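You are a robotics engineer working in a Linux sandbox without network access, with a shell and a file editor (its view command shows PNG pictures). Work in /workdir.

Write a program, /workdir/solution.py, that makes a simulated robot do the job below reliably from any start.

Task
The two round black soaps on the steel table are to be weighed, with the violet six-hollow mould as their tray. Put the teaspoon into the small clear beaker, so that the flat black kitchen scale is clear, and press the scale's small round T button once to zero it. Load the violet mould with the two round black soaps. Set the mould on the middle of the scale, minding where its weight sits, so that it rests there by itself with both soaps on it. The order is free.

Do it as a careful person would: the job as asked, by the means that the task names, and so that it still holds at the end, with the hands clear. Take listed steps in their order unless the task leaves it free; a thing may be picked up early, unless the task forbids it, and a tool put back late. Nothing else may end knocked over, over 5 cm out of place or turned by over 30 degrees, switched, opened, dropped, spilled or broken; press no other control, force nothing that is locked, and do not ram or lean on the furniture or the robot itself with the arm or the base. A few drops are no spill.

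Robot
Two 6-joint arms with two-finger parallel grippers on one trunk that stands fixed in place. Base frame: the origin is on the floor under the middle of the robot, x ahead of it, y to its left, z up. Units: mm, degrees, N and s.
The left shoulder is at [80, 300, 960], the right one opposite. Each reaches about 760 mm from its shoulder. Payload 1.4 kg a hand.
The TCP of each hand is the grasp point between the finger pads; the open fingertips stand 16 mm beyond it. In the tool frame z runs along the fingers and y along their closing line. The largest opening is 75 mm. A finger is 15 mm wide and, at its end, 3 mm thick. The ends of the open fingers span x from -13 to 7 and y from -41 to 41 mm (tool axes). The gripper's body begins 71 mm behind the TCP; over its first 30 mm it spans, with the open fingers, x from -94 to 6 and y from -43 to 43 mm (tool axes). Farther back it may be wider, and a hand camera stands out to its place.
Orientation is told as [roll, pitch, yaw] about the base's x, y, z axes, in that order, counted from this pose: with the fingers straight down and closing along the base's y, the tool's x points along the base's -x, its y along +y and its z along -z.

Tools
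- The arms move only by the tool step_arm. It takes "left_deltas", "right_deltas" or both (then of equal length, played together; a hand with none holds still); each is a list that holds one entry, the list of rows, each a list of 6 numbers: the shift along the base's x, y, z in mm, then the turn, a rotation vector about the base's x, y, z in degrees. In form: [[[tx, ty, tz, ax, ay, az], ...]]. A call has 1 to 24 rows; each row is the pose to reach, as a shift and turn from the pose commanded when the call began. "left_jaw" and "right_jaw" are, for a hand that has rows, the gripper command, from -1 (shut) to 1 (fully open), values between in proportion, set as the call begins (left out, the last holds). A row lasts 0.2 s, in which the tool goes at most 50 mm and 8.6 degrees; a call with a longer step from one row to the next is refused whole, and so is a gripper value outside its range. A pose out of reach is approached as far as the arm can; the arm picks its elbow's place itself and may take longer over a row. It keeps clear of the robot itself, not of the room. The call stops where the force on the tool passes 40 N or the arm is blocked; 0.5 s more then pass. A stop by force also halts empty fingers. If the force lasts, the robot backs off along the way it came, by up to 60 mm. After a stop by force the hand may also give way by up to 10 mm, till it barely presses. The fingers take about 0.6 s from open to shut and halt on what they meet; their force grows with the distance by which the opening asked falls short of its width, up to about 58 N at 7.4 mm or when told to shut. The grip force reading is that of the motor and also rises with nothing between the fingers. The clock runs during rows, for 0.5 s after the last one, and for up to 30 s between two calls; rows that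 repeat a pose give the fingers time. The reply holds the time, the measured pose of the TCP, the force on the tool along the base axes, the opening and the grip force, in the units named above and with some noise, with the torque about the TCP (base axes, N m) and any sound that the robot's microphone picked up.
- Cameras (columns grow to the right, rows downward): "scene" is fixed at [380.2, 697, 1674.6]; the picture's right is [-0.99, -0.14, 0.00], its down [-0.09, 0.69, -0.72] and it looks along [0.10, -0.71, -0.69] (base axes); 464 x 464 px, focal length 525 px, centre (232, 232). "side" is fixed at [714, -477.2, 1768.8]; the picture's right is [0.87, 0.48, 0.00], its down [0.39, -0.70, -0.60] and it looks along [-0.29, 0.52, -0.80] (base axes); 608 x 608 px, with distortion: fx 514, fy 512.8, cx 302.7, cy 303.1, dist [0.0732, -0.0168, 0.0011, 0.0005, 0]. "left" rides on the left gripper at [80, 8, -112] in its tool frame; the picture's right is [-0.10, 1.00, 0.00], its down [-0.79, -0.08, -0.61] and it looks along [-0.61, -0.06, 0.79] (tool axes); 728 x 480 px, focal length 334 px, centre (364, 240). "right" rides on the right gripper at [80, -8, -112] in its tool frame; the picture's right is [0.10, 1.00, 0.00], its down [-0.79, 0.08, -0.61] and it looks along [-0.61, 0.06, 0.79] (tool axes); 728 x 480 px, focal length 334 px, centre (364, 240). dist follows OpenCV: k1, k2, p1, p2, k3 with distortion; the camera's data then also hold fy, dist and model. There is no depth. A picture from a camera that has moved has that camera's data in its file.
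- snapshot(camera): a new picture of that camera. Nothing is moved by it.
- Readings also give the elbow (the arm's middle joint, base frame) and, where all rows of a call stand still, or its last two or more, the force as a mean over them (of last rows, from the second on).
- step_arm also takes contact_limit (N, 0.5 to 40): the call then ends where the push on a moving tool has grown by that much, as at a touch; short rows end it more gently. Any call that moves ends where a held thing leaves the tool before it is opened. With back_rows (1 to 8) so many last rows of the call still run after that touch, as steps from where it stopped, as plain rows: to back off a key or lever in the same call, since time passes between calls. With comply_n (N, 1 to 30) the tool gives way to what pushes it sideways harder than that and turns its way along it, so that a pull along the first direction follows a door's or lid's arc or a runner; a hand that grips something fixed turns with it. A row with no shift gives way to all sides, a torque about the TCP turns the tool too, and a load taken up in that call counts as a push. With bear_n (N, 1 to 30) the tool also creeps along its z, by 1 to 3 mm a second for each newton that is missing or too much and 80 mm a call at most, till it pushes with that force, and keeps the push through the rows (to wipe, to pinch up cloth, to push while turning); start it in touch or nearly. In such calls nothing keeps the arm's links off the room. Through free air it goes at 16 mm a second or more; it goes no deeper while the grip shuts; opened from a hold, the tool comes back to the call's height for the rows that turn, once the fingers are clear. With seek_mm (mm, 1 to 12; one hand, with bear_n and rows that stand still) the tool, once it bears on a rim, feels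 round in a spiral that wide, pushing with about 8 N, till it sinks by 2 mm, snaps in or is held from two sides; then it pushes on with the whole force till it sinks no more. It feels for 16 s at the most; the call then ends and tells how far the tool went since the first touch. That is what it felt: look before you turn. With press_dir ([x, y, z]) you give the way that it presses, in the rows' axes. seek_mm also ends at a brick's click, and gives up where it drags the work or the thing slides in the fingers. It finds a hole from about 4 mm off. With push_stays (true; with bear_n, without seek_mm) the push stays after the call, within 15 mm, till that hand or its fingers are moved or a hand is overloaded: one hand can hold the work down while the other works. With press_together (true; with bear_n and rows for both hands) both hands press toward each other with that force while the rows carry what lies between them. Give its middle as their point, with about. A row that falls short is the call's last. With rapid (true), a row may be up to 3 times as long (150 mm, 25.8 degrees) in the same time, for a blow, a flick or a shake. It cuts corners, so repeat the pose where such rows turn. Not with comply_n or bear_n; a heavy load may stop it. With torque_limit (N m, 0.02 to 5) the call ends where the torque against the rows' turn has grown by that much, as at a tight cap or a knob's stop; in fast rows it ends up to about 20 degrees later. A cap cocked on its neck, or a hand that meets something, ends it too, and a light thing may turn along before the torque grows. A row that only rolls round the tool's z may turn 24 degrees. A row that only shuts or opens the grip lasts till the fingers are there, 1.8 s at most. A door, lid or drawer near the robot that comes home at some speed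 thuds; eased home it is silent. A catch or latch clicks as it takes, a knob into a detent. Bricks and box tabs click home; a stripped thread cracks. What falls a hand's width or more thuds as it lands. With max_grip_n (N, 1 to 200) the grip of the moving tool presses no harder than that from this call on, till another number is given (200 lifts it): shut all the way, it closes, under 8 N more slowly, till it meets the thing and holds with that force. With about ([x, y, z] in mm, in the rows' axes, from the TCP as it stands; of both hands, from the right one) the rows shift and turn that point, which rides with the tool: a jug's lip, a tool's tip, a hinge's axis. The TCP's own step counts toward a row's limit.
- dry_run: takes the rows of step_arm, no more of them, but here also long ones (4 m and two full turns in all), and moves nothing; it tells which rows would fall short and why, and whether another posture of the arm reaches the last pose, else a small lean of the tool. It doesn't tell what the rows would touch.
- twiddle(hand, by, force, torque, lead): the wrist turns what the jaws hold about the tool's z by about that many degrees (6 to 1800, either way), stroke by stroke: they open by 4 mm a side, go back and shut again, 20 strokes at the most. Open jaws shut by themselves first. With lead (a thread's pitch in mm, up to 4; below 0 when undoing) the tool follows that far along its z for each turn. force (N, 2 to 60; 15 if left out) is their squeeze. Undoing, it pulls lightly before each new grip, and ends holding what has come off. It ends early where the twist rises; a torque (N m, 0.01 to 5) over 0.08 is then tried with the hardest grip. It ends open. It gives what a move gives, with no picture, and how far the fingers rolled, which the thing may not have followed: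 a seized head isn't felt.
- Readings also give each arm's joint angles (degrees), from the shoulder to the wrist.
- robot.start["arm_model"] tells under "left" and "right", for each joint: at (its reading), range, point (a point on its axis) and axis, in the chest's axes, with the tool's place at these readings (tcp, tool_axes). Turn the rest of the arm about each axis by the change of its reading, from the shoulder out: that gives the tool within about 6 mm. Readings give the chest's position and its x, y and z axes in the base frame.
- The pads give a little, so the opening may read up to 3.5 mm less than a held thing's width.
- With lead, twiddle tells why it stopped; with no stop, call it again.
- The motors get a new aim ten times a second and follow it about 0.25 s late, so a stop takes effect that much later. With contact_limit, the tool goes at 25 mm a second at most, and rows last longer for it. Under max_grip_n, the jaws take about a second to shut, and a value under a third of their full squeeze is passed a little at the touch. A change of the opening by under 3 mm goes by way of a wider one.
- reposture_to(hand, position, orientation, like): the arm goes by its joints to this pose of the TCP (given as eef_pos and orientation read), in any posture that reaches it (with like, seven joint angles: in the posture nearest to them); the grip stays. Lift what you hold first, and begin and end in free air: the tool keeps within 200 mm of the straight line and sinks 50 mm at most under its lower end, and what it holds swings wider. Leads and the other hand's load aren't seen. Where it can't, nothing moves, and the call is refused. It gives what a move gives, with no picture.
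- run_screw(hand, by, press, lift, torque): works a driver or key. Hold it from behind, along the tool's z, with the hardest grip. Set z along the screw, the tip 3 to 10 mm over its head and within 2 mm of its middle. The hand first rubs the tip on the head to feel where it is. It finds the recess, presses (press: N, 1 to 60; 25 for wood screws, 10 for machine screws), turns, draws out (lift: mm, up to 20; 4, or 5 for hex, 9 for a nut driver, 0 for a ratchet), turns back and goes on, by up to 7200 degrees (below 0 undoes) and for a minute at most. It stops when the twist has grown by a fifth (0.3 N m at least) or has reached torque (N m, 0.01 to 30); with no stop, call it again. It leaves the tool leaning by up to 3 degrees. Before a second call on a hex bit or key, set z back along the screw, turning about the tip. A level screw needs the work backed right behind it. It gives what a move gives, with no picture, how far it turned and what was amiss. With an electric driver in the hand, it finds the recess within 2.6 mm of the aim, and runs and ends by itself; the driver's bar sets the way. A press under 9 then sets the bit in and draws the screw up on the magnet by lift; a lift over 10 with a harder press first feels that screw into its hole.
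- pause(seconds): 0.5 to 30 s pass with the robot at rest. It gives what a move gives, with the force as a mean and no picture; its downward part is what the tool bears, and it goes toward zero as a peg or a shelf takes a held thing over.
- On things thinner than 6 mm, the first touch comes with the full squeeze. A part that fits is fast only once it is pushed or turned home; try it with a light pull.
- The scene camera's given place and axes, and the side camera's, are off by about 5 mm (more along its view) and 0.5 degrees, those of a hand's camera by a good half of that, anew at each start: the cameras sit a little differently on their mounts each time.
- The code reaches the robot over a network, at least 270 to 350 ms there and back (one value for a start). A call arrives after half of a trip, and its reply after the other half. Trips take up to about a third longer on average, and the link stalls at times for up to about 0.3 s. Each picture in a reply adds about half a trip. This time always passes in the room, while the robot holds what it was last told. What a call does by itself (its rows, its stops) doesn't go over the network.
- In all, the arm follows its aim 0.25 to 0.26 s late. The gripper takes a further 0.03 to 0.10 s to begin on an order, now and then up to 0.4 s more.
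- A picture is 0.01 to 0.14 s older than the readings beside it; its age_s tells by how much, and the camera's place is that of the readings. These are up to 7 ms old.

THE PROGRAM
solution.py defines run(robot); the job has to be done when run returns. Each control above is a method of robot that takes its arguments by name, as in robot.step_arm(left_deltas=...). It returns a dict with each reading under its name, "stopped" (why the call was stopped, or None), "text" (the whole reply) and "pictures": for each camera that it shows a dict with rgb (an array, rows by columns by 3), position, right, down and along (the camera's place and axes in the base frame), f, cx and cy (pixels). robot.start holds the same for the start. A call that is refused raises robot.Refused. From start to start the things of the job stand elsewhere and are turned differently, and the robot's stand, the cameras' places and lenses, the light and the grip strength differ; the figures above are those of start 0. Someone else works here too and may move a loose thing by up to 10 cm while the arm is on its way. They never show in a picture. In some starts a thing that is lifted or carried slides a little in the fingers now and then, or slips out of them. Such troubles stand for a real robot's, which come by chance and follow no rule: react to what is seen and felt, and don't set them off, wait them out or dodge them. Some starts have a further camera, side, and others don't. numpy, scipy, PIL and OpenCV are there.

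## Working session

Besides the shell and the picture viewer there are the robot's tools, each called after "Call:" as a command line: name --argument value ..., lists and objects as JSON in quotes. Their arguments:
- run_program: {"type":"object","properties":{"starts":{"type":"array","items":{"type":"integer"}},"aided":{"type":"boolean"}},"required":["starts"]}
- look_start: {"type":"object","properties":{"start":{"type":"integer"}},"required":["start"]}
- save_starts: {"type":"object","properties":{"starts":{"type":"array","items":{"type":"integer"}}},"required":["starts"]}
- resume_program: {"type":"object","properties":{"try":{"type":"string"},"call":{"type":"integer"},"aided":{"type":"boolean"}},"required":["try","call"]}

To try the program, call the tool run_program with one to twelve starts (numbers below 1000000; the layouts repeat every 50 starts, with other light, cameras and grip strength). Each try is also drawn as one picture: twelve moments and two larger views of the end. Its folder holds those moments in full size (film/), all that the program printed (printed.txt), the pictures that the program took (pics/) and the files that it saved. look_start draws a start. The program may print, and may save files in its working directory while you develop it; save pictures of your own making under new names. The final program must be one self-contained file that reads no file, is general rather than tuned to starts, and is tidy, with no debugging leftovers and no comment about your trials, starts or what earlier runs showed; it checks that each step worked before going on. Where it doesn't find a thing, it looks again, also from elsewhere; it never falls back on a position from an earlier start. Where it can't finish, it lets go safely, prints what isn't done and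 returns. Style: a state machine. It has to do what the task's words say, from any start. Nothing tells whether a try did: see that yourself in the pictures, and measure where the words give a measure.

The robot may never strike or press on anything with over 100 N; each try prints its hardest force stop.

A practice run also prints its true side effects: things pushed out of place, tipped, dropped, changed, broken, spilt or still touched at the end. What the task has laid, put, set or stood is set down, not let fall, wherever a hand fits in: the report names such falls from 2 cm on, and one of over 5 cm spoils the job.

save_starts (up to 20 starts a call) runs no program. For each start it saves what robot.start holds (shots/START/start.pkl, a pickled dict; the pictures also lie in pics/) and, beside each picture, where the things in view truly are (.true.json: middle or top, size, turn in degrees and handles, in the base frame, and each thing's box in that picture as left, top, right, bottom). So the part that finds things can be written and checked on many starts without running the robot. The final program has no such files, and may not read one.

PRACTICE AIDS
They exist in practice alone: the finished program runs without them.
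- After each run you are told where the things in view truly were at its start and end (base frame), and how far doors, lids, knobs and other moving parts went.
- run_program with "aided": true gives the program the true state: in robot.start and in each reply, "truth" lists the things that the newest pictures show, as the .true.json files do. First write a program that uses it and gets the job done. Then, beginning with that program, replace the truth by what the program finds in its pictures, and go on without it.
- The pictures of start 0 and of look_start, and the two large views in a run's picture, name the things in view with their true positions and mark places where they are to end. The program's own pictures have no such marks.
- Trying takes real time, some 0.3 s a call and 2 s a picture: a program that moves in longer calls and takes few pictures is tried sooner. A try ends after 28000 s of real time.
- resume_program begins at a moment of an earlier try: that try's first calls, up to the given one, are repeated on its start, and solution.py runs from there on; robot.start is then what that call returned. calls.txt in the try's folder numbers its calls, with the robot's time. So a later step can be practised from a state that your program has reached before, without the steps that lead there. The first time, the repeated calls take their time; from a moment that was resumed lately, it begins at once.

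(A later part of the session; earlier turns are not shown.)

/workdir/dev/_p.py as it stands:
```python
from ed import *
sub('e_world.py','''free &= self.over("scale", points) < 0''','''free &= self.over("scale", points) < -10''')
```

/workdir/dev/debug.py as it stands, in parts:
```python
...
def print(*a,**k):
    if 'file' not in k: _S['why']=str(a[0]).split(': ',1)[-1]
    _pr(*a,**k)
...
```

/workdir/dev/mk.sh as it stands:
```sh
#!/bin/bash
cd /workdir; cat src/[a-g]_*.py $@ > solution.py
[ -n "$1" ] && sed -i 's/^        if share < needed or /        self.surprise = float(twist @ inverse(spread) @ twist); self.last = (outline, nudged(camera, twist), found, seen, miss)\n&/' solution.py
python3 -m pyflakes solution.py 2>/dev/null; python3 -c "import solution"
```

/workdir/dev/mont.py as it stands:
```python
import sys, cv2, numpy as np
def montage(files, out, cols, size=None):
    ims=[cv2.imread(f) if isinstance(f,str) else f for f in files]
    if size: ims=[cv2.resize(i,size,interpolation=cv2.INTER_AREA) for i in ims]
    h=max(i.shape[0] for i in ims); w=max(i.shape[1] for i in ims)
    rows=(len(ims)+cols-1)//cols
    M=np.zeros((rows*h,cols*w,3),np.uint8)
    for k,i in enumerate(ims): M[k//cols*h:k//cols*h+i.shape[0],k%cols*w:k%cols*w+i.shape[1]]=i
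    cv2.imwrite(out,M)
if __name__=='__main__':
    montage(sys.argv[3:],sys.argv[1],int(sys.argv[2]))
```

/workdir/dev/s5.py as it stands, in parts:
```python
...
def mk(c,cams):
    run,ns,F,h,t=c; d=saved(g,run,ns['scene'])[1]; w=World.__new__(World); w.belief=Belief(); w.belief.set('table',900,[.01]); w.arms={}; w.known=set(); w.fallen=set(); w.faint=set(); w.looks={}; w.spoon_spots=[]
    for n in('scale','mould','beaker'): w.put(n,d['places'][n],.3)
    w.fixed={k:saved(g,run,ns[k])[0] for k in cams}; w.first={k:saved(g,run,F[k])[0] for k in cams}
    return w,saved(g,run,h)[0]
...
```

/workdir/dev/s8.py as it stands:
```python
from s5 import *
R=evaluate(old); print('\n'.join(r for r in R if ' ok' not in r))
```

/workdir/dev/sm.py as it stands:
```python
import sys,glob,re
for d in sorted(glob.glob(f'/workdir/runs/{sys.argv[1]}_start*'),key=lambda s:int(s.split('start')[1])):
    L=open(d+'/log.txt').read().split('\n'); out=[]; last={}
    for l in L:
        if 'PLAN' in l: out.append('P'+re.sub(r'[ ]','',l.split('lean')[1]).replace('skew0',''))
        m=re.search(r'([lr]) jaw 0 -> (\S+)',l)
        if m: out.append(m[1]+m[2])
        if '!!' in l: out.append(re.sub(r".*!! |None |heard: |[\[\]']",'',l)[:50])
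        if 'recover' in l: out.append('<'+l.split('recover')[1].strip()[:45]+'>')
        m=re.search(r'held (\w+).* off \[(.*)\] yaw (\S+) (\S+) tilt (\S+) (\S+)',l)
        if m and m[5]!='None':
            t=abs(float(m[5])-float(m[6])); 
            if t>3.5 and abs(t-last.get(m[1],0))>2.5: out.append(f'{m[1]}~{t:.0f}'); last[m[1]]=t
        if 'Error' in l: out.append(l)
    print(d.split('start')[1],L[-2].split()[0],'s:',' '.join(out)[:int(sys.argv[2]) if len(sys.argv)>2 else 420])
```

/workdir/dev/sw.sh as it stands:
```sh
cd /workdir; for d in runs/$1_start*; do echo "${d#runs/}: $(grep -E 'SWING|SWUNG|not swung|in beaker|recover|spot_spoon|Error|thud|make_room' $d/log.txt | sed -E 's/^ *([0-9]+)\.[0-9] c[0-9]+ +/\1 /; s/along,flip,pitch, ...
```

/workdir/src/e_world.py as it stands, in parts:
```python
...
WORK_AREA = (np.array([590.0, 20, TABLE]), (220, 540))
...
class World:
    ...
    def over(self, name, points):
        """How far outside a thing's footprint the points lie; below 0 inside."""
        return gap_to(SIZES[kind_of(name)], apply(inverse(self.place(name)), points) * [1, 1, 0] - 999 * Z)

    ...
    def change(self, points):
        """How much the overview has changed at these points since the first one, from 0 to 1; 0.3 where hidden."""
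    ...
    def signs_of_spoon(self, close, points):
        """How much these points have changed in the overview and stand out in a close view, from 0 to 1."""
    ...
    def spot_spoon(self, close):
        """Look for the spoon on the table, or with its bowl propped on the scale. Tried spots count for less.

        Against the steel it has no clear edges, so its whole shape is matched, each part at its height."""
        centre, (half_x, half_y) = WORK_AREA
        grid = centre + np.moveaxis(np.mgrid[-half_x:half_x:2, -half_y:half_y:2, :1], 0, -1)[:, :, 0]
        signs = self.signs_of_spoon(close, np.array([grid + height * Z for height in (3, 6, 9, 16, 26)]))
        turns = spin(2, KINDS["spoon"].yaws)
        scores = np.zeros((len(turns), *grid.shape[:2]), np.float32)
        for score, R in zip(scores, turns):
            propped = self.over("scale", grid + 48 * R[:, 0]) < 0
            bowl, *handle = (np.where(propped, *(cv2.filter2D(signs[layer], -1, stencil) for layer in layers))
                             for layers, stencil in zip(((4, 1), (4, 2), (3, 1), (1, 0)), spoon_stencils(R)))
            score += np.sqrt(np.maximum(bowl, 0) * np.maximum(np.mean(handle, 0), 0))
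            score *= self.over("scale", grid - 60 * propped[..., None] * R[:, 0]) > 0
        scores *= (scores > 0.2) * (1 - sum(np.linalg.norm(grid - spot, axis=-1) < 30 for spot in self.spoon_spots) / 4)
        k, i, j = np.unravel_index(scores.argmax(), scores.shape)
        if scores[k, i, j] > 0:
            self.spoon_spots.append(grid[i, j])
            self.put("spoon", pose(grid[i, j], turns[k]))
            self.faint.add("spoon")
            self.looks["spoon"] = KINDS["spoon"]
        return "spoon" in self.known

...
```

Call:
run_program --starts '[27,31,77,81,62,55,57,59,61,65,67,70]' --aided true

```text
start 27: the program ran to its end; ended at 236 s after 112 calls; force stops 0; side effects: none; picture: runs/046_start27/film.png
truly, at the start (base frame, mm): teaspoon middle [626.0, 117.0, 925.0], turned 119.0 degrees; lab beaker middle [510.0, 270.0, 947.0], turned 71.0 degrees; kitchen scale tare button middle [484.0, 45.0, 919.0], slid to -0.0 (shut 0.0, open 2.0); round charcoal soap middle [480.0, -330.0, 912.0], turned -90.0 degrees; left violet soap mould middle [520.0, -130.0, 915.0], turned 0.0 degrees; round charcoal soap middle [600.0, -330.0, 912.0], turned -90.0 degrees; kitchen scale pan top [588.0, 100.0, 918.0], turned -90.0 degrees; kitchen scale middle [570.0, 100.0, 909.0], turned -90.0 degrees
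truly, at the end (base frame, mm): teaspoon middle [520.0, 292.0, 971.0], turned -112.0 degrees; lab beaker middle [511.0, 271.0, 947.0], turned 71.0 degrees; kitchen scale tare button middle [484.0, 45.0, 919.0], slid to -0.0 (shut 0.0, open 2.0); round charcoal soap middle [480.0, -330.0, 912.0], turned -90.0 degrees; left violet soap mould middle [520.0, -130.0, 915.0], turned 0.0 degrees; round charcoal soap middle [600.0, -330.0, 912.0], turned -90.0 degrees; kitchen scale pan top [588.0, 100.0, 918.0], turned -90.0 degrees; kitchen scale middle [570.0, 100.0, 909.0], turned -90.0 degrees; splash goggles middle [766.0, 491.0, 919.0], turned -87.0 degrees; jug of lye solution middle [840.0, 300.0, 972.0], turned 110.0 degrees
truly, parts that move: kitchen scale tare button slides from 0 (shut) to 2 (open) mm: -0 at the start, -0 to -0 on the way, -0 at the end
clear_scale: the left arm was stopped: the held thing left the tool
Not done: loading the mould with both soaps
Not done: zeroing the scale
Not done: setting the mould on the middle of the scale
Not done: the last check

start 31: the program ran to its end; ended at 243 s after 115 calls; force stops 0; side effects: none; picture: runs/046_start31/film.png
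truly, at the start (base frame, mm): teaspoon middle [589.0, 189.0, 925.0], turned -159.0 degrees; lab beaker middle [514.0, 419.0, 947.0], turned -70.0 degrees; kitchen scale tare button middle [484.0, 95.0, 919.0], slid to -0.0 (shut 0.0, open 2.0); round charcoal soap middle [480.0, -280.0, 912.0], turned -90.0 degrees; left violet soap mould middle [520.0, -80.0, 915.0], turned 0.0 degrees; round charcoal soap middle [600.0, -280.0, 912.0], turned -90.0 degrees; kitchen scale pan top [588.0, 150.0, 918.0], turned -90.0 degrees; kitchen scale middle [570.0, 150.0, 909.0], turned -90.0 degrees
truly, at the end (base frame, mm): teaspoon middle [524.0, 438.0, 971.0], turned -126.0 degrees; lab beaker middle [514.0, 419.0, 947.0], turned -70.0 degrees; kitchen scale tare button middle [484.0, 95.0, 919.0], slid to -0.0 (shut 0.0, open 2.0); round charcoal soap middle [480.0, -280.0, 912.0], turned -90.0 degrees; left violet soap mould middle [520.0, -80.0, 915.0], turned 0.0 degrees; round charcoal soap middle [600.0, -280.0, 912.0], turned -90.0 degrees; kitchen scale pan top [588.0, 150.0, 918.0], turned -90.0 degrees; kitchen scale middle [570.0, 150.0, 909.0], turned -90.0 degrees; splash goggles middle [766.0, 541.0, 919.0], turned -87.0 degrees; jug of lye solution middle [840.0, 350.0, 972.0], turned 110.0 degrees
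truly, parts that move: kitchen scale tare button slides from 0 (shut) to 2 (open) mm: -0 at the start, -0 to -0 on the way, -0 at the end; blender's run key slides from 0 (shut) to 2 (open) mm: -0 at the start, -0 to -0 on the way, -0 at the end
clear_scale: the left arm was stopped: the held thing left the tool
clear_scale: the spoon is not where it was
Not done: loading the mould with both soaps
Not done: zeroing the scale
Not done: setting the mould on the middle of the scale
Not done: the last check

start 77: the program ran to its end; ended at 168 s after 87 calls; force stops 0; side effects: none; picture: runs/046_start77/film.png
truly, at the start (base frame, mm): teaspoon middle [626.0, 117.0, 925.0], turned 119.0 degrees; lab beaker middle [510.0, 270.0, 947.0], turned 71.0 degrees; kitchen scale tare button middle [484.0, 45.0, 919.0], slid to -0.0 (shut 0.0, open 2.0); round charcoal soap middle [480.0, -330.0, 912.0], turned -90.0 degrees; left violet soap mould middle [520.0, -130.0, 915.0], turned 0.0 degrees; round charcoal soap middle [600.0, -330.0, 912.0], turned -90.0 degrees; kitchen scale pan top [588.0, 100.0, 918.0], turned -90.0 degrees; kitchen scale middle [570.0, 100.0, 909.0], turned -90.0 degrees
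truly, at the end (base frame, mm): teaspoon middle [508.0, 283.0, 963.0], turned -63.0 degrees; lab beaker middle [510.0, 271.0, 947.0], turned 71.0 degrees; kitchen scale tare button middle [484.0, 45.0, 919.0], slid to -0.0 (shut 0.0, open 2.0); round charcoal soap middle [480.0, -330.0, 912.0], turned -90.0 degrees; left violet soap mould middle [520.0, -130.0, 915.0], turned 0.0 degrees; round charcoal soap middle [600.0, -330.0, 912.0], turned -90.0 degrees; kitchen scale pan top [588.0, 100.0, 918.0], turned -90.0 degrees; kitchen scale middle [570.0, 100.0, 909.0], turned -90.0 degrees; splash goggles middle [766.0, 491.0, 919.0], turned -87.0 degrees; jug of lye solution middle [840.0, 300.0, 972.0], turned 110.0 degrees
truly, parts that move: kitchen scale tare button slides from 0 (shut) to 2 (open) mm: -0 at the start, -0 to -0 on the way, -0 at the end
clear_scale: the left arm was stopped: the held thing left the tool
Not done: loading the mould with both soaps
Not done: zeroing the scale
Not done: setting the mould on the middle of the scale
Not done: the last check

start 81: the program ran to its end; ended at 357 s after 182 calls; force stops 0; side effects: none; picture: runs/046_start81/film.png
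truly, at the start (base frame, mm): teaspoon middle [589.0, 189.0, 925.0], turned -159.0 degrees; lab beaker middle [514.0, 419.0, 947.0], turned -70.0 degrees; kitchen scale tare button middle [484.0, 95.0, 919.0], slid to -0.0 (shut 0.0, open 2.0); round charcoal soap middle [480.0, -280.0, 912.0], turned -90.0 degrees; left violet soap mould middle [520.0, -80.0, 915.0], turned 0.0 degrees; round charcoal soap middle [600.0, -280.0, 912.0], turned -90.0 degrees; kitchen scale pan top [588.0, 150.0, 918.0], turned -90.0 degrees; kitchen scale middle [570.0, 150.0, 909.0], turned -90.0 degrees
truly, at the end (base frame, mm): teaspoon middle [521.0, 424.0, 964.0], turned -138.0 degrees; lab beaker middle [515.0, 418.0, 947.0], turned -71.0 degrees; kitchen scale tare button middle [484.0, 95.0, 919.0], slid to -0.0 (shut 0.0, open 2.0); round charcoal soap middle [480.0, -280.0, 912.0], turned -90.0 degrees; left violet soap mould middle [520.0, -80.0, 915.0], turned 0.0 degrees; round charcoal soap middle [600.0, -280.0, 912.0], turned -90.0 degrees; kitchen scale pan top [588.0, 150.0, 918.0], turned -90.0 degrees; kitchen scale middle [570.0, 150.0, 909.0], turned -90.0 degrees; splash goggles middle [766.0, 541.0, 919.0], turned -87.0 degrees; jug of lye solution middle [840.0, 350.0, 972.0], turned 110.0 degrees
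truly, parts that move: kitchen scale tare button slides from 0 (shut) to 2 (open) mm: -0 at the start, -0 to -0 on the way, -0 at the end
clear_scale: the left arm was stopped: the held thing left the tool
insert_spoon: the beaker is out of reach with this grip
insert_spoon: the beaker is out of reach with this grip
insert_spoon: the left arm was stopped: stopped in row 8 (left hand): the held thing left the tool; the commanded pose is now the measured one
Not done: loading the mould with both soaps
Not done: zeroing the scale
Not done: setting the mould on the middle of the scale
Not done: the last check

start 62: the program ran to its end; ended at 294 s after 140 calls; force stops 0; side effects: none; picture: runs/046_start62/film.png
truly, at the start (base frame, mm): teaspoon middle [517.0, 135.0, 925.0], turned -96.0 degrees; lab beaker middle [553.0, 381.0, 947.0], turned 151.0 degrees; kitchen scale tare button middle [484.0, 45.0, 919.0], slid to -0.0 (shut 0.0, open 2.0); round charcoal soap middle [480.0, -330.0, 912.0], turned -90.0 degrees; left violet soap mould middle [520.0, -130.0, 915.0], turned 0.0 degrees; round charcoal soap middle [600.0, -330.0, 912.0], turned -90.0 degrees; kitchen scale pan top [588.0, 100.0, 918.0], turned -90.0 degrees; kitchen scale middle [570.0, 100.0, 909.0], turned -90.0 degrees
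truly, at the end (base frame, mm): teaspoon middle [557.0, 390.0, 964.0], turned -138.0 degrees; lab beaker middle [552.0, 385.0, 947.0], turned 155.0 degrees; round charcoal soap middle [480.0, -330.0, 912.0], turned -90.0 degrees; left violet soap mould middle [520.0, -130.0, 915.0], turned 0.0 degrees; round charcoal soap middle [600.0, -330.0, 912.0], turned -90.0 degrees; kitchen scale pan top [588.0, 100.0, 918.0], turned -90.0 degrees; kitchen scale middle [570.0, 100.0, 909.0], turned -90.0 degrees; splash goggles middle [766.0, 491.0, 919.0], turned -87.0 degrees; jug of lye solution middle [840.0, 300.0, 972.0], turned 110.0 degrees; lid middle [880.0, 540.0, 1133.0], turned -70.0 degrees; bottle of olive oil middle [880.0, 540.0, 1019.0], turned -70.0 degrees
truly, parts that move: kitchen scale tare button slides from 0 (shut) to 2 (open) mm: -0 at the start, -0 to -0 on the way, -0 at the end; induction plate heat dial turns from 210 (shut) to 0 (open) degrees: 210 at the start, 210 to 210 on the way, 210 at the end
insert_spoon: the left arm was stopped: the held thing left the tool
clear_scale: the spoon is not held well (0.0 mm)
Not done: loading the mould with both soaps
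Not done: zeroing the scale
Not done: setting the mould on the middle of the scale
Not done: the last check

start 55: the program ran to its end; ended at 294 s after 141 calls; force stops 0; side effects: none; picture: runs/046_start55/film.png
truly, at the start (base frame, mm): teaspoon middle [553.0, 180.0, 925.0], turned -28.0 degrees; lab beaker middle [473.0, 423.0, 947.0], turned -124.0 degrees; kitchen scale tare button middle [484.0, 95.0, 919.0], slid to -0.0 (shut 0.0, open 2.0); round charcoal soap middle [480.0, -280.0, 912.0], turned -90.0 degrees; left violet soap mould middle [520.0, -80.0, 915.0], turned 0.0 degrees; round charcoal soap middle [600.0, -280.0, 912.0], turned -90.0 degrees; kitchen scale pan top [588.0, 150.0, 918.0], turned -90.0 degrees; kitchen scale middle [570.0, 150.0, 909.0], turned -90.0 degrees
truly, at the end (base frame, mm): teaspoon middle [477.0, 445.0, 971.0], turned -103.0 degrees; lab beaker middle [473.0, 424.0, 947.0], turned -124.0 degrees; kitchen scale tare button middle [484.0, 95.0, 919.0], slid to -0.0 (shut 0.0, open 2.0); round charcoal soap middle [480.0, -280.0, 912.0], turned -90.0 degrees; left violet soap mould middle [520.0, -80.0, 915.0], turned 0.0 degrees; round charcoal soap middle [600.0, -280.0, 912.0], turned -90.0 degrees; kitchen scale pan top [588.0, 150.0, 918.0], turned -90.0 degrees; kitchen scale middle [570.0, 150.0, 909.0], turned -90.0 degrees; splash goggles middle [766.0, 541.0, 919.0], turned -87.0 degrees
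truly, parts that move: kitchen scale tare button slides from 0 (shut) to 2 (open) mm: -0 at the start, -0 to -0 on the way, -0 at the end
clear_scale: the left arm was stopped: stopped in row 4 (left hand): the held thing left the tool; the commanded pose is now the measured one
insert_spoon: the left arm was stopped: the held thing left the tool
Not done: loading the mould with both soaps
Not done: zeroing the scale
Not done: setting the mould on the middle of the scale
Not done: the last check

start 57: the program ran to its end; ended at 176 s after 90 calls; force stops 0; side effects: none; picture: runs/046_start57/film.png
truly, at the start (base frame, mm): teaspoon middle [639.0, 108.0, 925.0], turned -54.0 degrees; lab beaker middle [523.0, 353.0, 947.0], turned 65.0 degrees; kitchen scale tare button middle [484.0, 45.0, 919.0], slid to -0.0 (shut 0.0, open 2.0); round charcoal soap middle [480.0, -330.0, 912.0], turned -90.0 degrees; left violet soap mould middle [520.0, -130.0, 915.0], turned 0.0 degrees; round charcoal soap middle [600.0, -330.0, 912.0], turned -90.0 degrees; kitchen scale pan top [588.0, 100.0, 918.0], turned -90.0 degrees; kitchen scale middle [570.0, 100.0, 909.0], turned -90.0 degrees
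truly, at the end (base frame, mm): teaspoon middle [531.0, 375.0, 970.0], turned -120.0 degrees; lab beaker middle [523.0, 354.0, 947.0], turned 65.0 degrees; kitchen scale tare button middle [484.0, 45.0, 919.0], slid to -0.0 (shut 0.0, open 2.0); round charcoal soap middle [480.0, -330.0, 912.0], turned -90.0 degrees; left violet soap mould middle [520.0, -130.0, 915.0], turned 0.0 degrees; round charcoal soap middle [600.0, -330.0, 912.0], turned -90.0 degrees; kitchen scale pan top [588.0, 100.0, 918.0], turned -90.0 degrees; kitchen scale middle [570.0, 100.0, 909.0], turned -90.0 degrees; splash goggles middle [766.0, 491.0, 919.0], turned -87.0 degrees; jug of lye solution middle [840.0, 300.0, 972.0], turned 110.0 degrees
truly, parts that move: kitchen scale tare button slides from 0 (shut) to 2 (open) mm: -0 at the start, -0 to -0 on the way, -0 at the end; induction plate heat dial turns from 210 (shut) to 0 (open) degrees: 210 at the start, 210 to 210 on the way, 210 at the end
insert_spoon: the left arm was stopped: the held thing left the tool
Not done: loading the mould with both soaps
Not done: zeroing the scale
Not done: setting the mould on the middle of the scale
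Not done: the last check

start 59: the program ran to its end; ended at 213 s after 109 calls; force stops 0; side effects: none; picture: runs/046_start59/film.png
truly, at the start (base frame, mm): teaspoon middle [502.0, 131.0, 925.0], turned -158.0 degrees; lab beaker middle [584.0, 333.0, 947.0], turned -51.0 degrees; kitchen scale tare button middle [434.0, 45.0, 919.0], slid to -0.0 (shut 0.0, open 2.0); round charcoal soap middle [430.0, -330.0, 912.0], turned -90.0 degrees; left violet soap mould middle [470.0, -130.0, 915.0], turned 0.0 degrees; round charcoal soap middle [550.0, -330.0, 912.0], turned -90.0 degrees; kitchen scale pan top [538.0, 100.0, 918.0], turned -90.0 degrees; kitchen scale middle [520.0, 100.0, 909.0], turned -90.0 degrees; splash goggles middle [716.0, 491.0, 919.0], turned -87.0 degrees
truly, at the end (base frame, mm): teaspoon middle [599.0, 346.0, 971.0], turned -154.0 degrees; lab beaker middle [584.0, 333.0, 947.0], turned -51.0 degrees; kitchen scale tare button middle [434.0, 45.0, 919.0], slid to -0.0 (shut 0.0, open 2.0); round charcoal soap middle [430.0, -330.0, 912.0], turned -90.0 degrees; left violet soap mould middle [470.0, -130.0, 915.0], turned 0.0 degrees; round charcoal soap middle [550.0, -330.0, 912.0], turned -90.0 degrees; kitchen scale pan top [538.0, 100.0, 918.0], turned -90.0 degrees; kitchen scale middle [520.0, 100.0, 909.0], turned -90.0 degrees; splash goggles middle [716.0, 491.0, 919.0], turned -87.0 degrees; jug of lye solution middle [790.0, 300.0, 972.0], turned 110.0 degrees; bottle of olive oil middle [830.0, 540.0, 1019.0], turned -70.0 degrees
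truly, parts that move: kitchen scale tare button slides from 0 (shut) to 2 (open) mm: -0 at the start, -0 to -0 on the way, -0 at the end; induction plate heat dial turns from 210 (shut) to 0 (open) degrees: 210 at the start, 210 to 210 on the way, 210 at the end
clear_scale: the spoon is not where it was
insert_spoon: the left arm was stopped: the held thing left the tool
Not done: loading the mould with both soaps
Not done: zeroing the scale
Not done: setting the mould on the middle of the scale
Not done: the last check

start 61: the program ran to its end; ended at 191 s after 100 calls; force stops 0; side effects: none; picture: runs/046_start61/film.png
truly, at the start (base frame, mm): teaspoon middle [600.0, 121.0, 925.0], turned -3.0 degrees; lab beaker middle [555.0, 291.0, 947.0], turned -10.0 degrees; kitchen scale tare button middle [484.0, 95.0, 919.0], slid to -0.0 (shut 0.0, open 2.0); round charcoal soap middle [480.0, -280.0, 912.0], turned -90.0 degrees; left violet soap mould middle [520.0, -80.0, 915.0], turned 0.0 degrees; round charcoal soap middle [600.0, -280.0, 912.0], turned -90.0 degrees; kitchen scale pan top [588.0, 150.0, 918.0], turned -90.0 degrees; kitchen scale middle [570.0, 150.0, 909.0], turned -90.0 degrees
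truly, at the end (base frame, mm): teaspoon middle [455.0, 299.0, 970.0], turned -2.0 degrees; lab beaker middle [477.0, 292.0, 947.0], turned -10.0 degrees; kitchen scale tare button middle [484.0, 95.0, 919.0], slid to -0.0 (shut 0.0, open 2.0); round charcoal soap middle [480.0, -280.0, 912.0], turned -90.0 degrees; left violet soap mould middle [520.0, -80.0, 915.0], turned 0.0 degrees; round charcoal soap middle [600.0, -280.0, 912.0], turned -90.0 degrees; kitchen scale pan top [588.0, 150.0, 918.0], turned -90.0 degrees; kitchen scale middle [570.0, 150.0, 909.0], turned -90.0 degrees; splash goggles middle [766.0, 541.0, 919.0], turned -87.0 degrees; jug of lye solution middle [840.0, 350.0, 972.0], turned 110.0 degrees
truly, parts that move: kitchen scale tare button slides from 0 (shut) to 2 (open) mm: -0 at the start, -0 to -0 on the way, -0 at the end
make_room: the beaker is not where it was
insert_spoon: the left arm was stopped: the held thing left the tool
Not done: loading the mould with both soaps
Not done: zeroing the scale
Not done: setting the mould on the middle of the scale
Not done: the last check

start 65: the program ran to its end; ended at 162 s after 81 calls; force stops 0; side effects: none; picture: runs/046_start65/film.png
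truly, at the start (base frame, mm): teaspoon middle [508.0, 83.0, 925.0], turned -56.0 degrees; lab beaker middle [595.0, 296.0, 947.0], turned -57.0 degrees; kitchen scale tare button middle [484.0, 45.0, 919.0], slid to -0.0 (shut 0.0, open 2.0); round charcoal soap middle [480.0, -330.0, 912.0], turned -90.0 degrees; left violet soap mould middle [520.0, -130.0, 915.0], turned 0.0 degrees; round charcoal soap middle [600.0, -330.0, 912.0], turned -90.0 degrees; kitchen scale pan top [588.0, 100.0, 918.0], turned -90.0 degrees; kitchen scale middle [570.0, 100.0, 909.0], turned -90.0 degrees
truly, at the end (base frame, mm): teaspoon middle [589.0, 279.0, 969.0], turned 51.0 degrees; lab beaker middle [595.0, 296.0, 947.0], turned -57.0 degrees; kitchen scale tare button middle [484.0, 45.0, 919.0], slid to -0.0 (shut 0.0, open 2.0); round charcoal soap middle [480.0, -330.0, 912.0], turned -90.0 degrees; left violet soap mould middle [520.0, -130.0, 915.0], turned 0.0 degrees; round charcoal soap middle [600.0, -330.0, 912.0], turned -90.0 degrees; kitchen scale pan top [588.0, 100.0, 918.0], turned -90.0 degrees; kitchen scale middle [570.0, 100.0, 909.0], turned -90.0 degrees; splash goggles middle [766.0, 491.0, 919.0], turned -87.0 degrees; jug of lye solution middle [840.0, 300.0, 972.0], turned 110.0 degrees
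truly, parts that move: kitchen scale tare button slides from 0 (shut) to 2 (open) mm: -0 at the start, -0 to -0 on the way, -0 at the end
insert_spoon: the left arm was stopped: the held thing left the tool
Not done: loading the mould with both soaps
Not done: zeroing the scale
Not done: setting the mould on the middle of the scale
Not done: the last check

start 67: the program ran to its end; ended at 351 s after 154 calls; force stops 0; side effects: none; picture: runs/046_start67/film.png
truly, at the start (base frame, mm): teaspoon middle [559.0, 127.0, 925.0], turned -87.0 degrees; lab beaker middle [525.0, 290.0, 947.0], turned -82.0 degrees; kitchen scale tare button middle [484.0, 45.0, 919.0], slid to -0.0 (shut 0.0, open 2.0); round charcoal soap middle [480.0, -330.0, 912.0], turned -90.0 degrees; left violet soap mould middle [520.0, -130.0, 915.0], turned 0.0 degrees; round charcoal soap middle [600.0, -330.0, 912.0], turned -90.0 degrees; kitchen scale pan top [588.0, 100.0, 918.0], turned -90.0 degrees; kitchen scale middle [570.0, 100.0, 909.0], turned -90.0 degrees
truly, at the end (base frame, mm): teaspoon middle [533.0, 289.0, 964.0], turned -177.0 degrees; lab beaker middle [525.0, 290.0, 947.0], turned -82.0 degrees; kitchen scale tare button middle [484.0, 45.0, 919.0], slid to -0.0 (shut 0.0, open 2.0); round charcoal soap middle [480.0, -330.0, 912.0], turned -90.0 degrees; left violet soap mould middle [520.0, -130.0, 915.0], turned 0.0 degrees; round charcoal soap middle [600.0, -330.0, 912.0], turned -90.0 degrees; kitchen scale pan top [588.0, 100.0, 918.0], turned -90.0 degrees; kitchen scale middle [570.0, 100.0, 909.0], turned -90.0 degrees; splash goggles middle [766.0, 491.0, 919.0], turned -87.0 degrees; jug of lye solution middle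 [840.0, 300.0, 972.0], turned 110.0 degrees
truly, parts that move: kitchen scale tare button slides from 0 (shut) to 2 (open) mm: -0 at the start, -0 to -0 on the way, -0 at the end; blender's run key slides from 0 (shut) to 2 (open) mm: -0 at the start, -0 to -0 on the way, -0 at the end
insert_spoon: the left arm was stopped: the held thing left the tool
clear_scale: the left arm was stopped: stopped in row 7 (left hand): the held thing left the tool; the commanded pose is now the measured one
Not done: loading the mould with both soaps
Not done: zeroing the scale
Not done: setting the mould on the middle of the scale
Not done: the last check

start 70: the program ran to its end; ended at 222 s after 112 calls; force stops 0; side effects: none; picture: runs/046_start70/film.png
truly, at the start (base frame, mm): teaspoon middle [573.0, 127.0, 925.0], turned -15.0 degrees; lab beaker middle [578.0, 315.0, 947.0], turned -8.0 degrees; kitchen scale tare button middle [484.0, 45.0, 919.0], slid to -0.0 (shut 0.0, open 2.0); round charcoal soap middle [480.0, -330.0, 912.0], turned -90.0 degrees; left violet soap mould middle [520.0, -130.0, 915.0], turned 0.0 degrees; round charcoal soap middle [600.0, -330.0, 912.0], turned -90.0 degrees; kitchen scale pan top [588.0, 100.0, 918.0], turned -90.0 degrees; kitchen scale middle [570.0, 100.0, 909.0], turned -90.0 degrees
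truly, at the end (base frame, mm): teaspoon middle [556.0, 331.0, 970.0], turned 52.0 degrees; lab beaker middle [566.0, 348.0, 947.0], turned -6.0 degrees; kitchen scale tare button middle [484.0, 45.0, 919.0], slid to -0.0 (shut 0.0, open 2.0); round charcoal soap middle [480.0, -330.0, 912.0], turned -90.0 degrees; left violet soap mould middle [520.0, -130.0, 915.0], turned 0.0 degrees; round charcoal soap middle [600.0, -330.0, 912.0], turned -90.0 degrees; kitchen scale pan top [588.0, 100.0, 918.0], turned -90.0 degrees; kitchen scale middle [570.0, 100.0, 909.0], turned -90.0 degrees; splash goggles middle [766.0, 491.0, 919.0], turned -87.0 degrees; jug of lye solution middle [840.0, 300.0, 972.0], turned 110.0 degrees; bottle of olive oil middle [880.0, 540.0, 1019.0], turned -70.0 degrees
truly, parts that move: kitchen scale tare button slides from 0 (shut) to 2 (open) mm: -0 at the start, -0 to -0 on the way, -0 at the end
insert_spoon: the left arm was stopped: the held thing left the tool
Not done: loading the mould with both soaps
Not done: zeroing the scale
Not done: setting the mould on the middle of the scale
Not done: the last check
```

```bash
cd /workdir; bash dev/sw.sh 046 | cut -c1-600 | grep -E 'SWUNG|spot_spoon'; python3 dev/sm.py 046 700 | grep -E '^(81|62|31|59) '
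```

```text
046_start55: 67 ===== recover the left arm was stopped: stopped in row 4 (left hand): the|132 ===== recover the left arm was stopped: the held thing left the tool|192 spot_spoon True [568 312 899] -72 { [557, 310, 907], 'size': [140, 29, 1|275 not swung bowl [ 486 425 1042] [([ 474, 424, 1043])]|293 in beaker True 0.381|
046_start62: 88 ===== recover the left arm was stopped: the held thing left the tool|146 spot_spoon True [536 12 928] -84 { [534, 205, 918], 'size': [140, 29, 14|178 ===== recover the spoon is not held well (0 mm)|239 spot_spoon True [528 204 913] -112 { [534, 205, 918], 'size': [140, 29, |274 not swung bowl [ 545 381 1040] [([ 549, 376, 1039])]|293 in beaker True 0.580|
046_start67: 76 ===== recover the left arm was stopped: the held thing left the tool|139 spot_spoon True [588 194 915] -117 { [597, 196, 918], 'size': [140, 29, |178 ===== recover the left arm was stopped: stopped in row 7 (left hand): th|244 spot_spoon True [564 176 917] -144 { [582, 184, 918], 'size': [140, 29, |331 not swung bowl [ 521 291 1040] [([ 525, 290, 1037])]|350 in beaker True 0.625|
046_start70: 71 ===== recover the left arm was stopped: the held thing left the tool|131 spot_spoon True [598 254 899] -8 { [600, 252, 908], 'size': [140, 29, 14|131 ===== make_room |196 not swung bowl [ 615 324 1075] [([ 616, 326, 1071])]|221 in beaker True 0.323|
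31 242.8 s: P[-20,180,40,0]relay l6.3 DROP spoon 3 9 <the left arm was stopped: the held thing left> P[-20,180,10,20] <the spoon is not where it was> P[-20,0,-12,20]relay l2.5 P[-20,180,-20,10] l6.4
59 212.4 s: P[-30,180,17,10] <the spoon is not where it was> P[-20,180,2,20] l2.2 DROP spoon 6 24 <the left arm was stopped: the held thing left> P[-20,180,40,0]relay l6.1 P[-20,180,-5,10] l2.0
62 293.2 s: P[-20,180,-20,0] l6.6 DROP spoon 8 24 <the left arm was stopped: the held thing left> P[-40,0,32,0] l0.0 <the spoon is not held well (0.0 mm)> P[-30,180,17,0] l7.2
81 356.5 s: P[-20,180,40,0]relay l6.2 DROP spoon 3 9 <the left arm was stopped: the held thing left> P[-20,180,10,20] l2.2 <the beaker is out of reach with this grip> P[-5,180,25,0]relay l6.3 P[-30,180,10,10] l1.9 <the beaker is out of reach with this grip> P[-30,180,17,0] l7.1 stopped in row 8 (left hand): the held thing left  <the left arm was stopped: stopped in row 8 (l> P[-30,180,17,10] l7.2
```

```bash
cd /workdir/dev; rm /tmp/s5.pkl; cat > s9.py <<'E'
from s5 import *
from mont import montage
ims=[]
for c in [c for c in C if c[0] in sys.argv[1:]][:1]:
    w,v=mk(c,tuple(c[1])); centre,(hx,hy)=WORK_AREA
    grid=centre+np.moveaxis(np.mgrid[-hx:hx:2,-hy:hy:2,:1],0,-1)[:,:,0]
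    P=np.array([grid+h*Z for h in (6,26)]); ch=w.change(P); S=w.signs_of_spoon(v,P)
    print(list(c[1]),c[4])
    for a in (ch[0],S[0],S[1]): ims.append(cv2.resize(cv2.cvtColor((a[::-1,::-1]*255).astype(np.uint8),cv2.COLOR_GRAY2BGR),None,fx=1.3,fy=1.3))
    ims.append(cv2.resize(v.rgb[...,::-1].astype(np.uint8),(434,286)))
montage(ims,'m.png',2)
E
python3 s9.py 046_start62
```

```text
['scene', 'side'] {'name': 'teaspoon', 'centre': [534.0, 205.0, 918.0], 'size': [140.0, 29.0, 14.0], 'yaw': -113.0, 'tilt': 20, 'foot_top_z': [895.0, 940.0], 'handles': [[541.0, 223.0, 914.0]]}
```

View /workdir/dev/m.png

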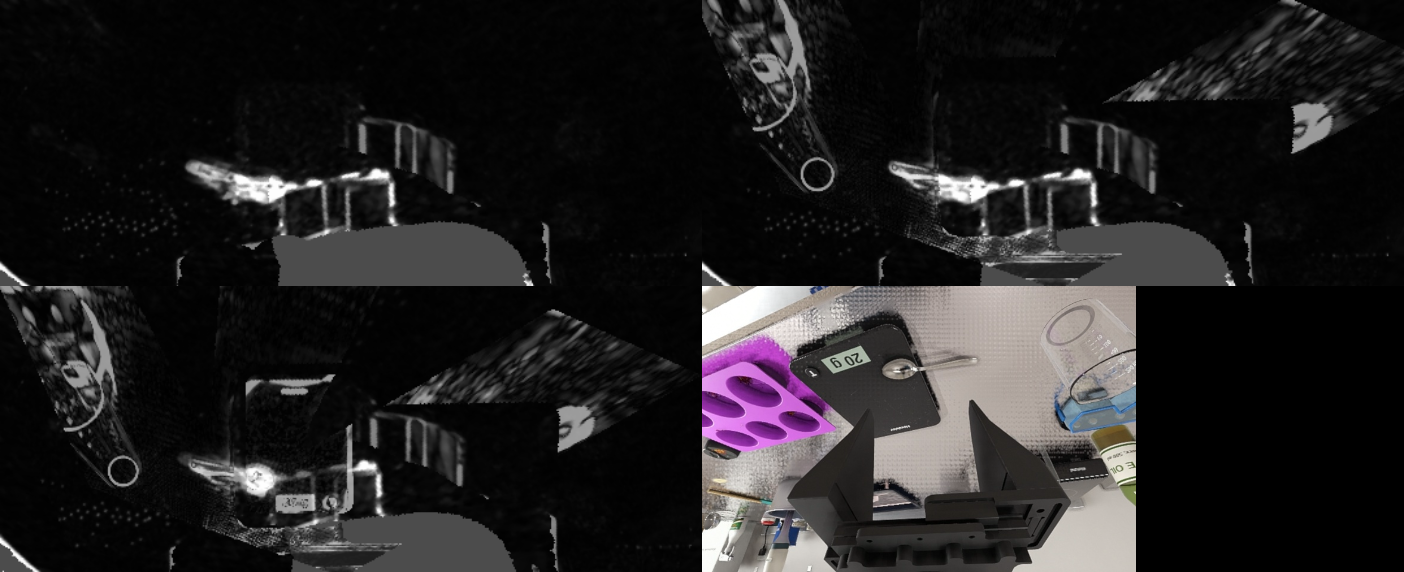

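```bash
cd /workdir/dev; ./p <<'E'
sub('e_world.py','''            score *= self.over("scale", grid - 60 * propped[..., None] * R[:, 0]) > 0
''','''            score *= self.over("scale", grid - 60 * propped[..., None] * R[:, 0]) > 0
            score *= self.over("mould", grid + 48 * R[:, 0]) > 0
''')
E
python3 s8.py; cd ..; dev/mk.sh; awk 'length>120' solution.py; wc -l solution.py; grep -nE 'open\(|pickle|truth|_log|harness' solution.py; cp solution.py dev/final_047.py; cat dev/fin.py
```

```text
built
0 ok 42 of 49
027_start104  1 z907 1.00  -2 -10  167 BAD
027_start104  1 z907 1.00   4 -11  171 BAD
042_start152  2 z0 none            
042_start152  1 z0 1.00    --   
043_start172  2 z907 1.00 186 -56   50 BAD
044_start164  1 z907 1.00 240  -2   79 BAD
045_start19   1 z0 1.00    --   
045_start35   1 z0 none            
045_start5    2 z0 none            
045_start5    1 z0 1.00    --   
046_start55   1 z907 1.00   3  11    3 BAD
046_start67   1 z918 1.00  82 -26   32 BAD
046_start67   1 z918 1.00  -1 -27  156 BAD
1890 solution.py
# fin.py RUN : the display in the pictures taken after the mould was set down
import sys,glob,json,cv2,numpy as np
from mont import montage
from lib import truth
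ims=[]
for d in sorted(glob.glob(f'/workdir/runs/{sys.argv[1]}_start*')):
    n=int(d.split('start')[1]); S=np.array([t['centre'] for t in truth(n%50)['scale'] if 'centre' in t][0]); P=np.array([S[0]-86.5,S[1],918.])
    F=sorted(glob.glob(d+'/pics/*.png')); last=max(i for i,f in enumerate(F) if f.endswith(('scene.png','side.png'))); best=None
    for f in F[last+1:]:
        c=json.load(open(f[:-3]+'json')); R=np.array([c[k] for k in('right','down','along')]); q=R@(P-c['position'])
        if q[2]<50: continue
        u=q[:2]/q[2]*c['f']+[c['cx'],c['cy']]; sc=min(u[0],728-u[0],u[1]+10,290-u[1])
        if best is None or sc>best[0]: best=sc,f,u,q[2]
    t=np.zeros((150,220,3),np.uint8)
    if best and best[0]>0:
        k=best[3]/190; t=cv2.warpAffine(cv2.imread(best[1]),np.array([[-k,0,110+k*best[2][0]],[0,-k,75+k*best[2][1]]]),(220,150),flags=cv2.INTER_CUBIC)
    e=cv2.imread(sorted(glob.glob(d+'/film/*.png'))[-1]); b,g,r=[c.astype(int) for c in cv2.split(e)]; y,x=np.median(np.nonzero(np.minimum(r,b)-g>70),1)
    e=cv2.warpAffine(e,np.array([[1.15,0,110-1.15*x],[0,1.15,110-1.15*y]]),(220,220),flags=cv2.INTER_CUBIC)[25:195]
    t=np.vstack([t,e]); cv2.putText(t,d[-3:],(4,14),0,.5,(0,255,0)); ims.append(t)
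montage(ims,'m.png',6)
```

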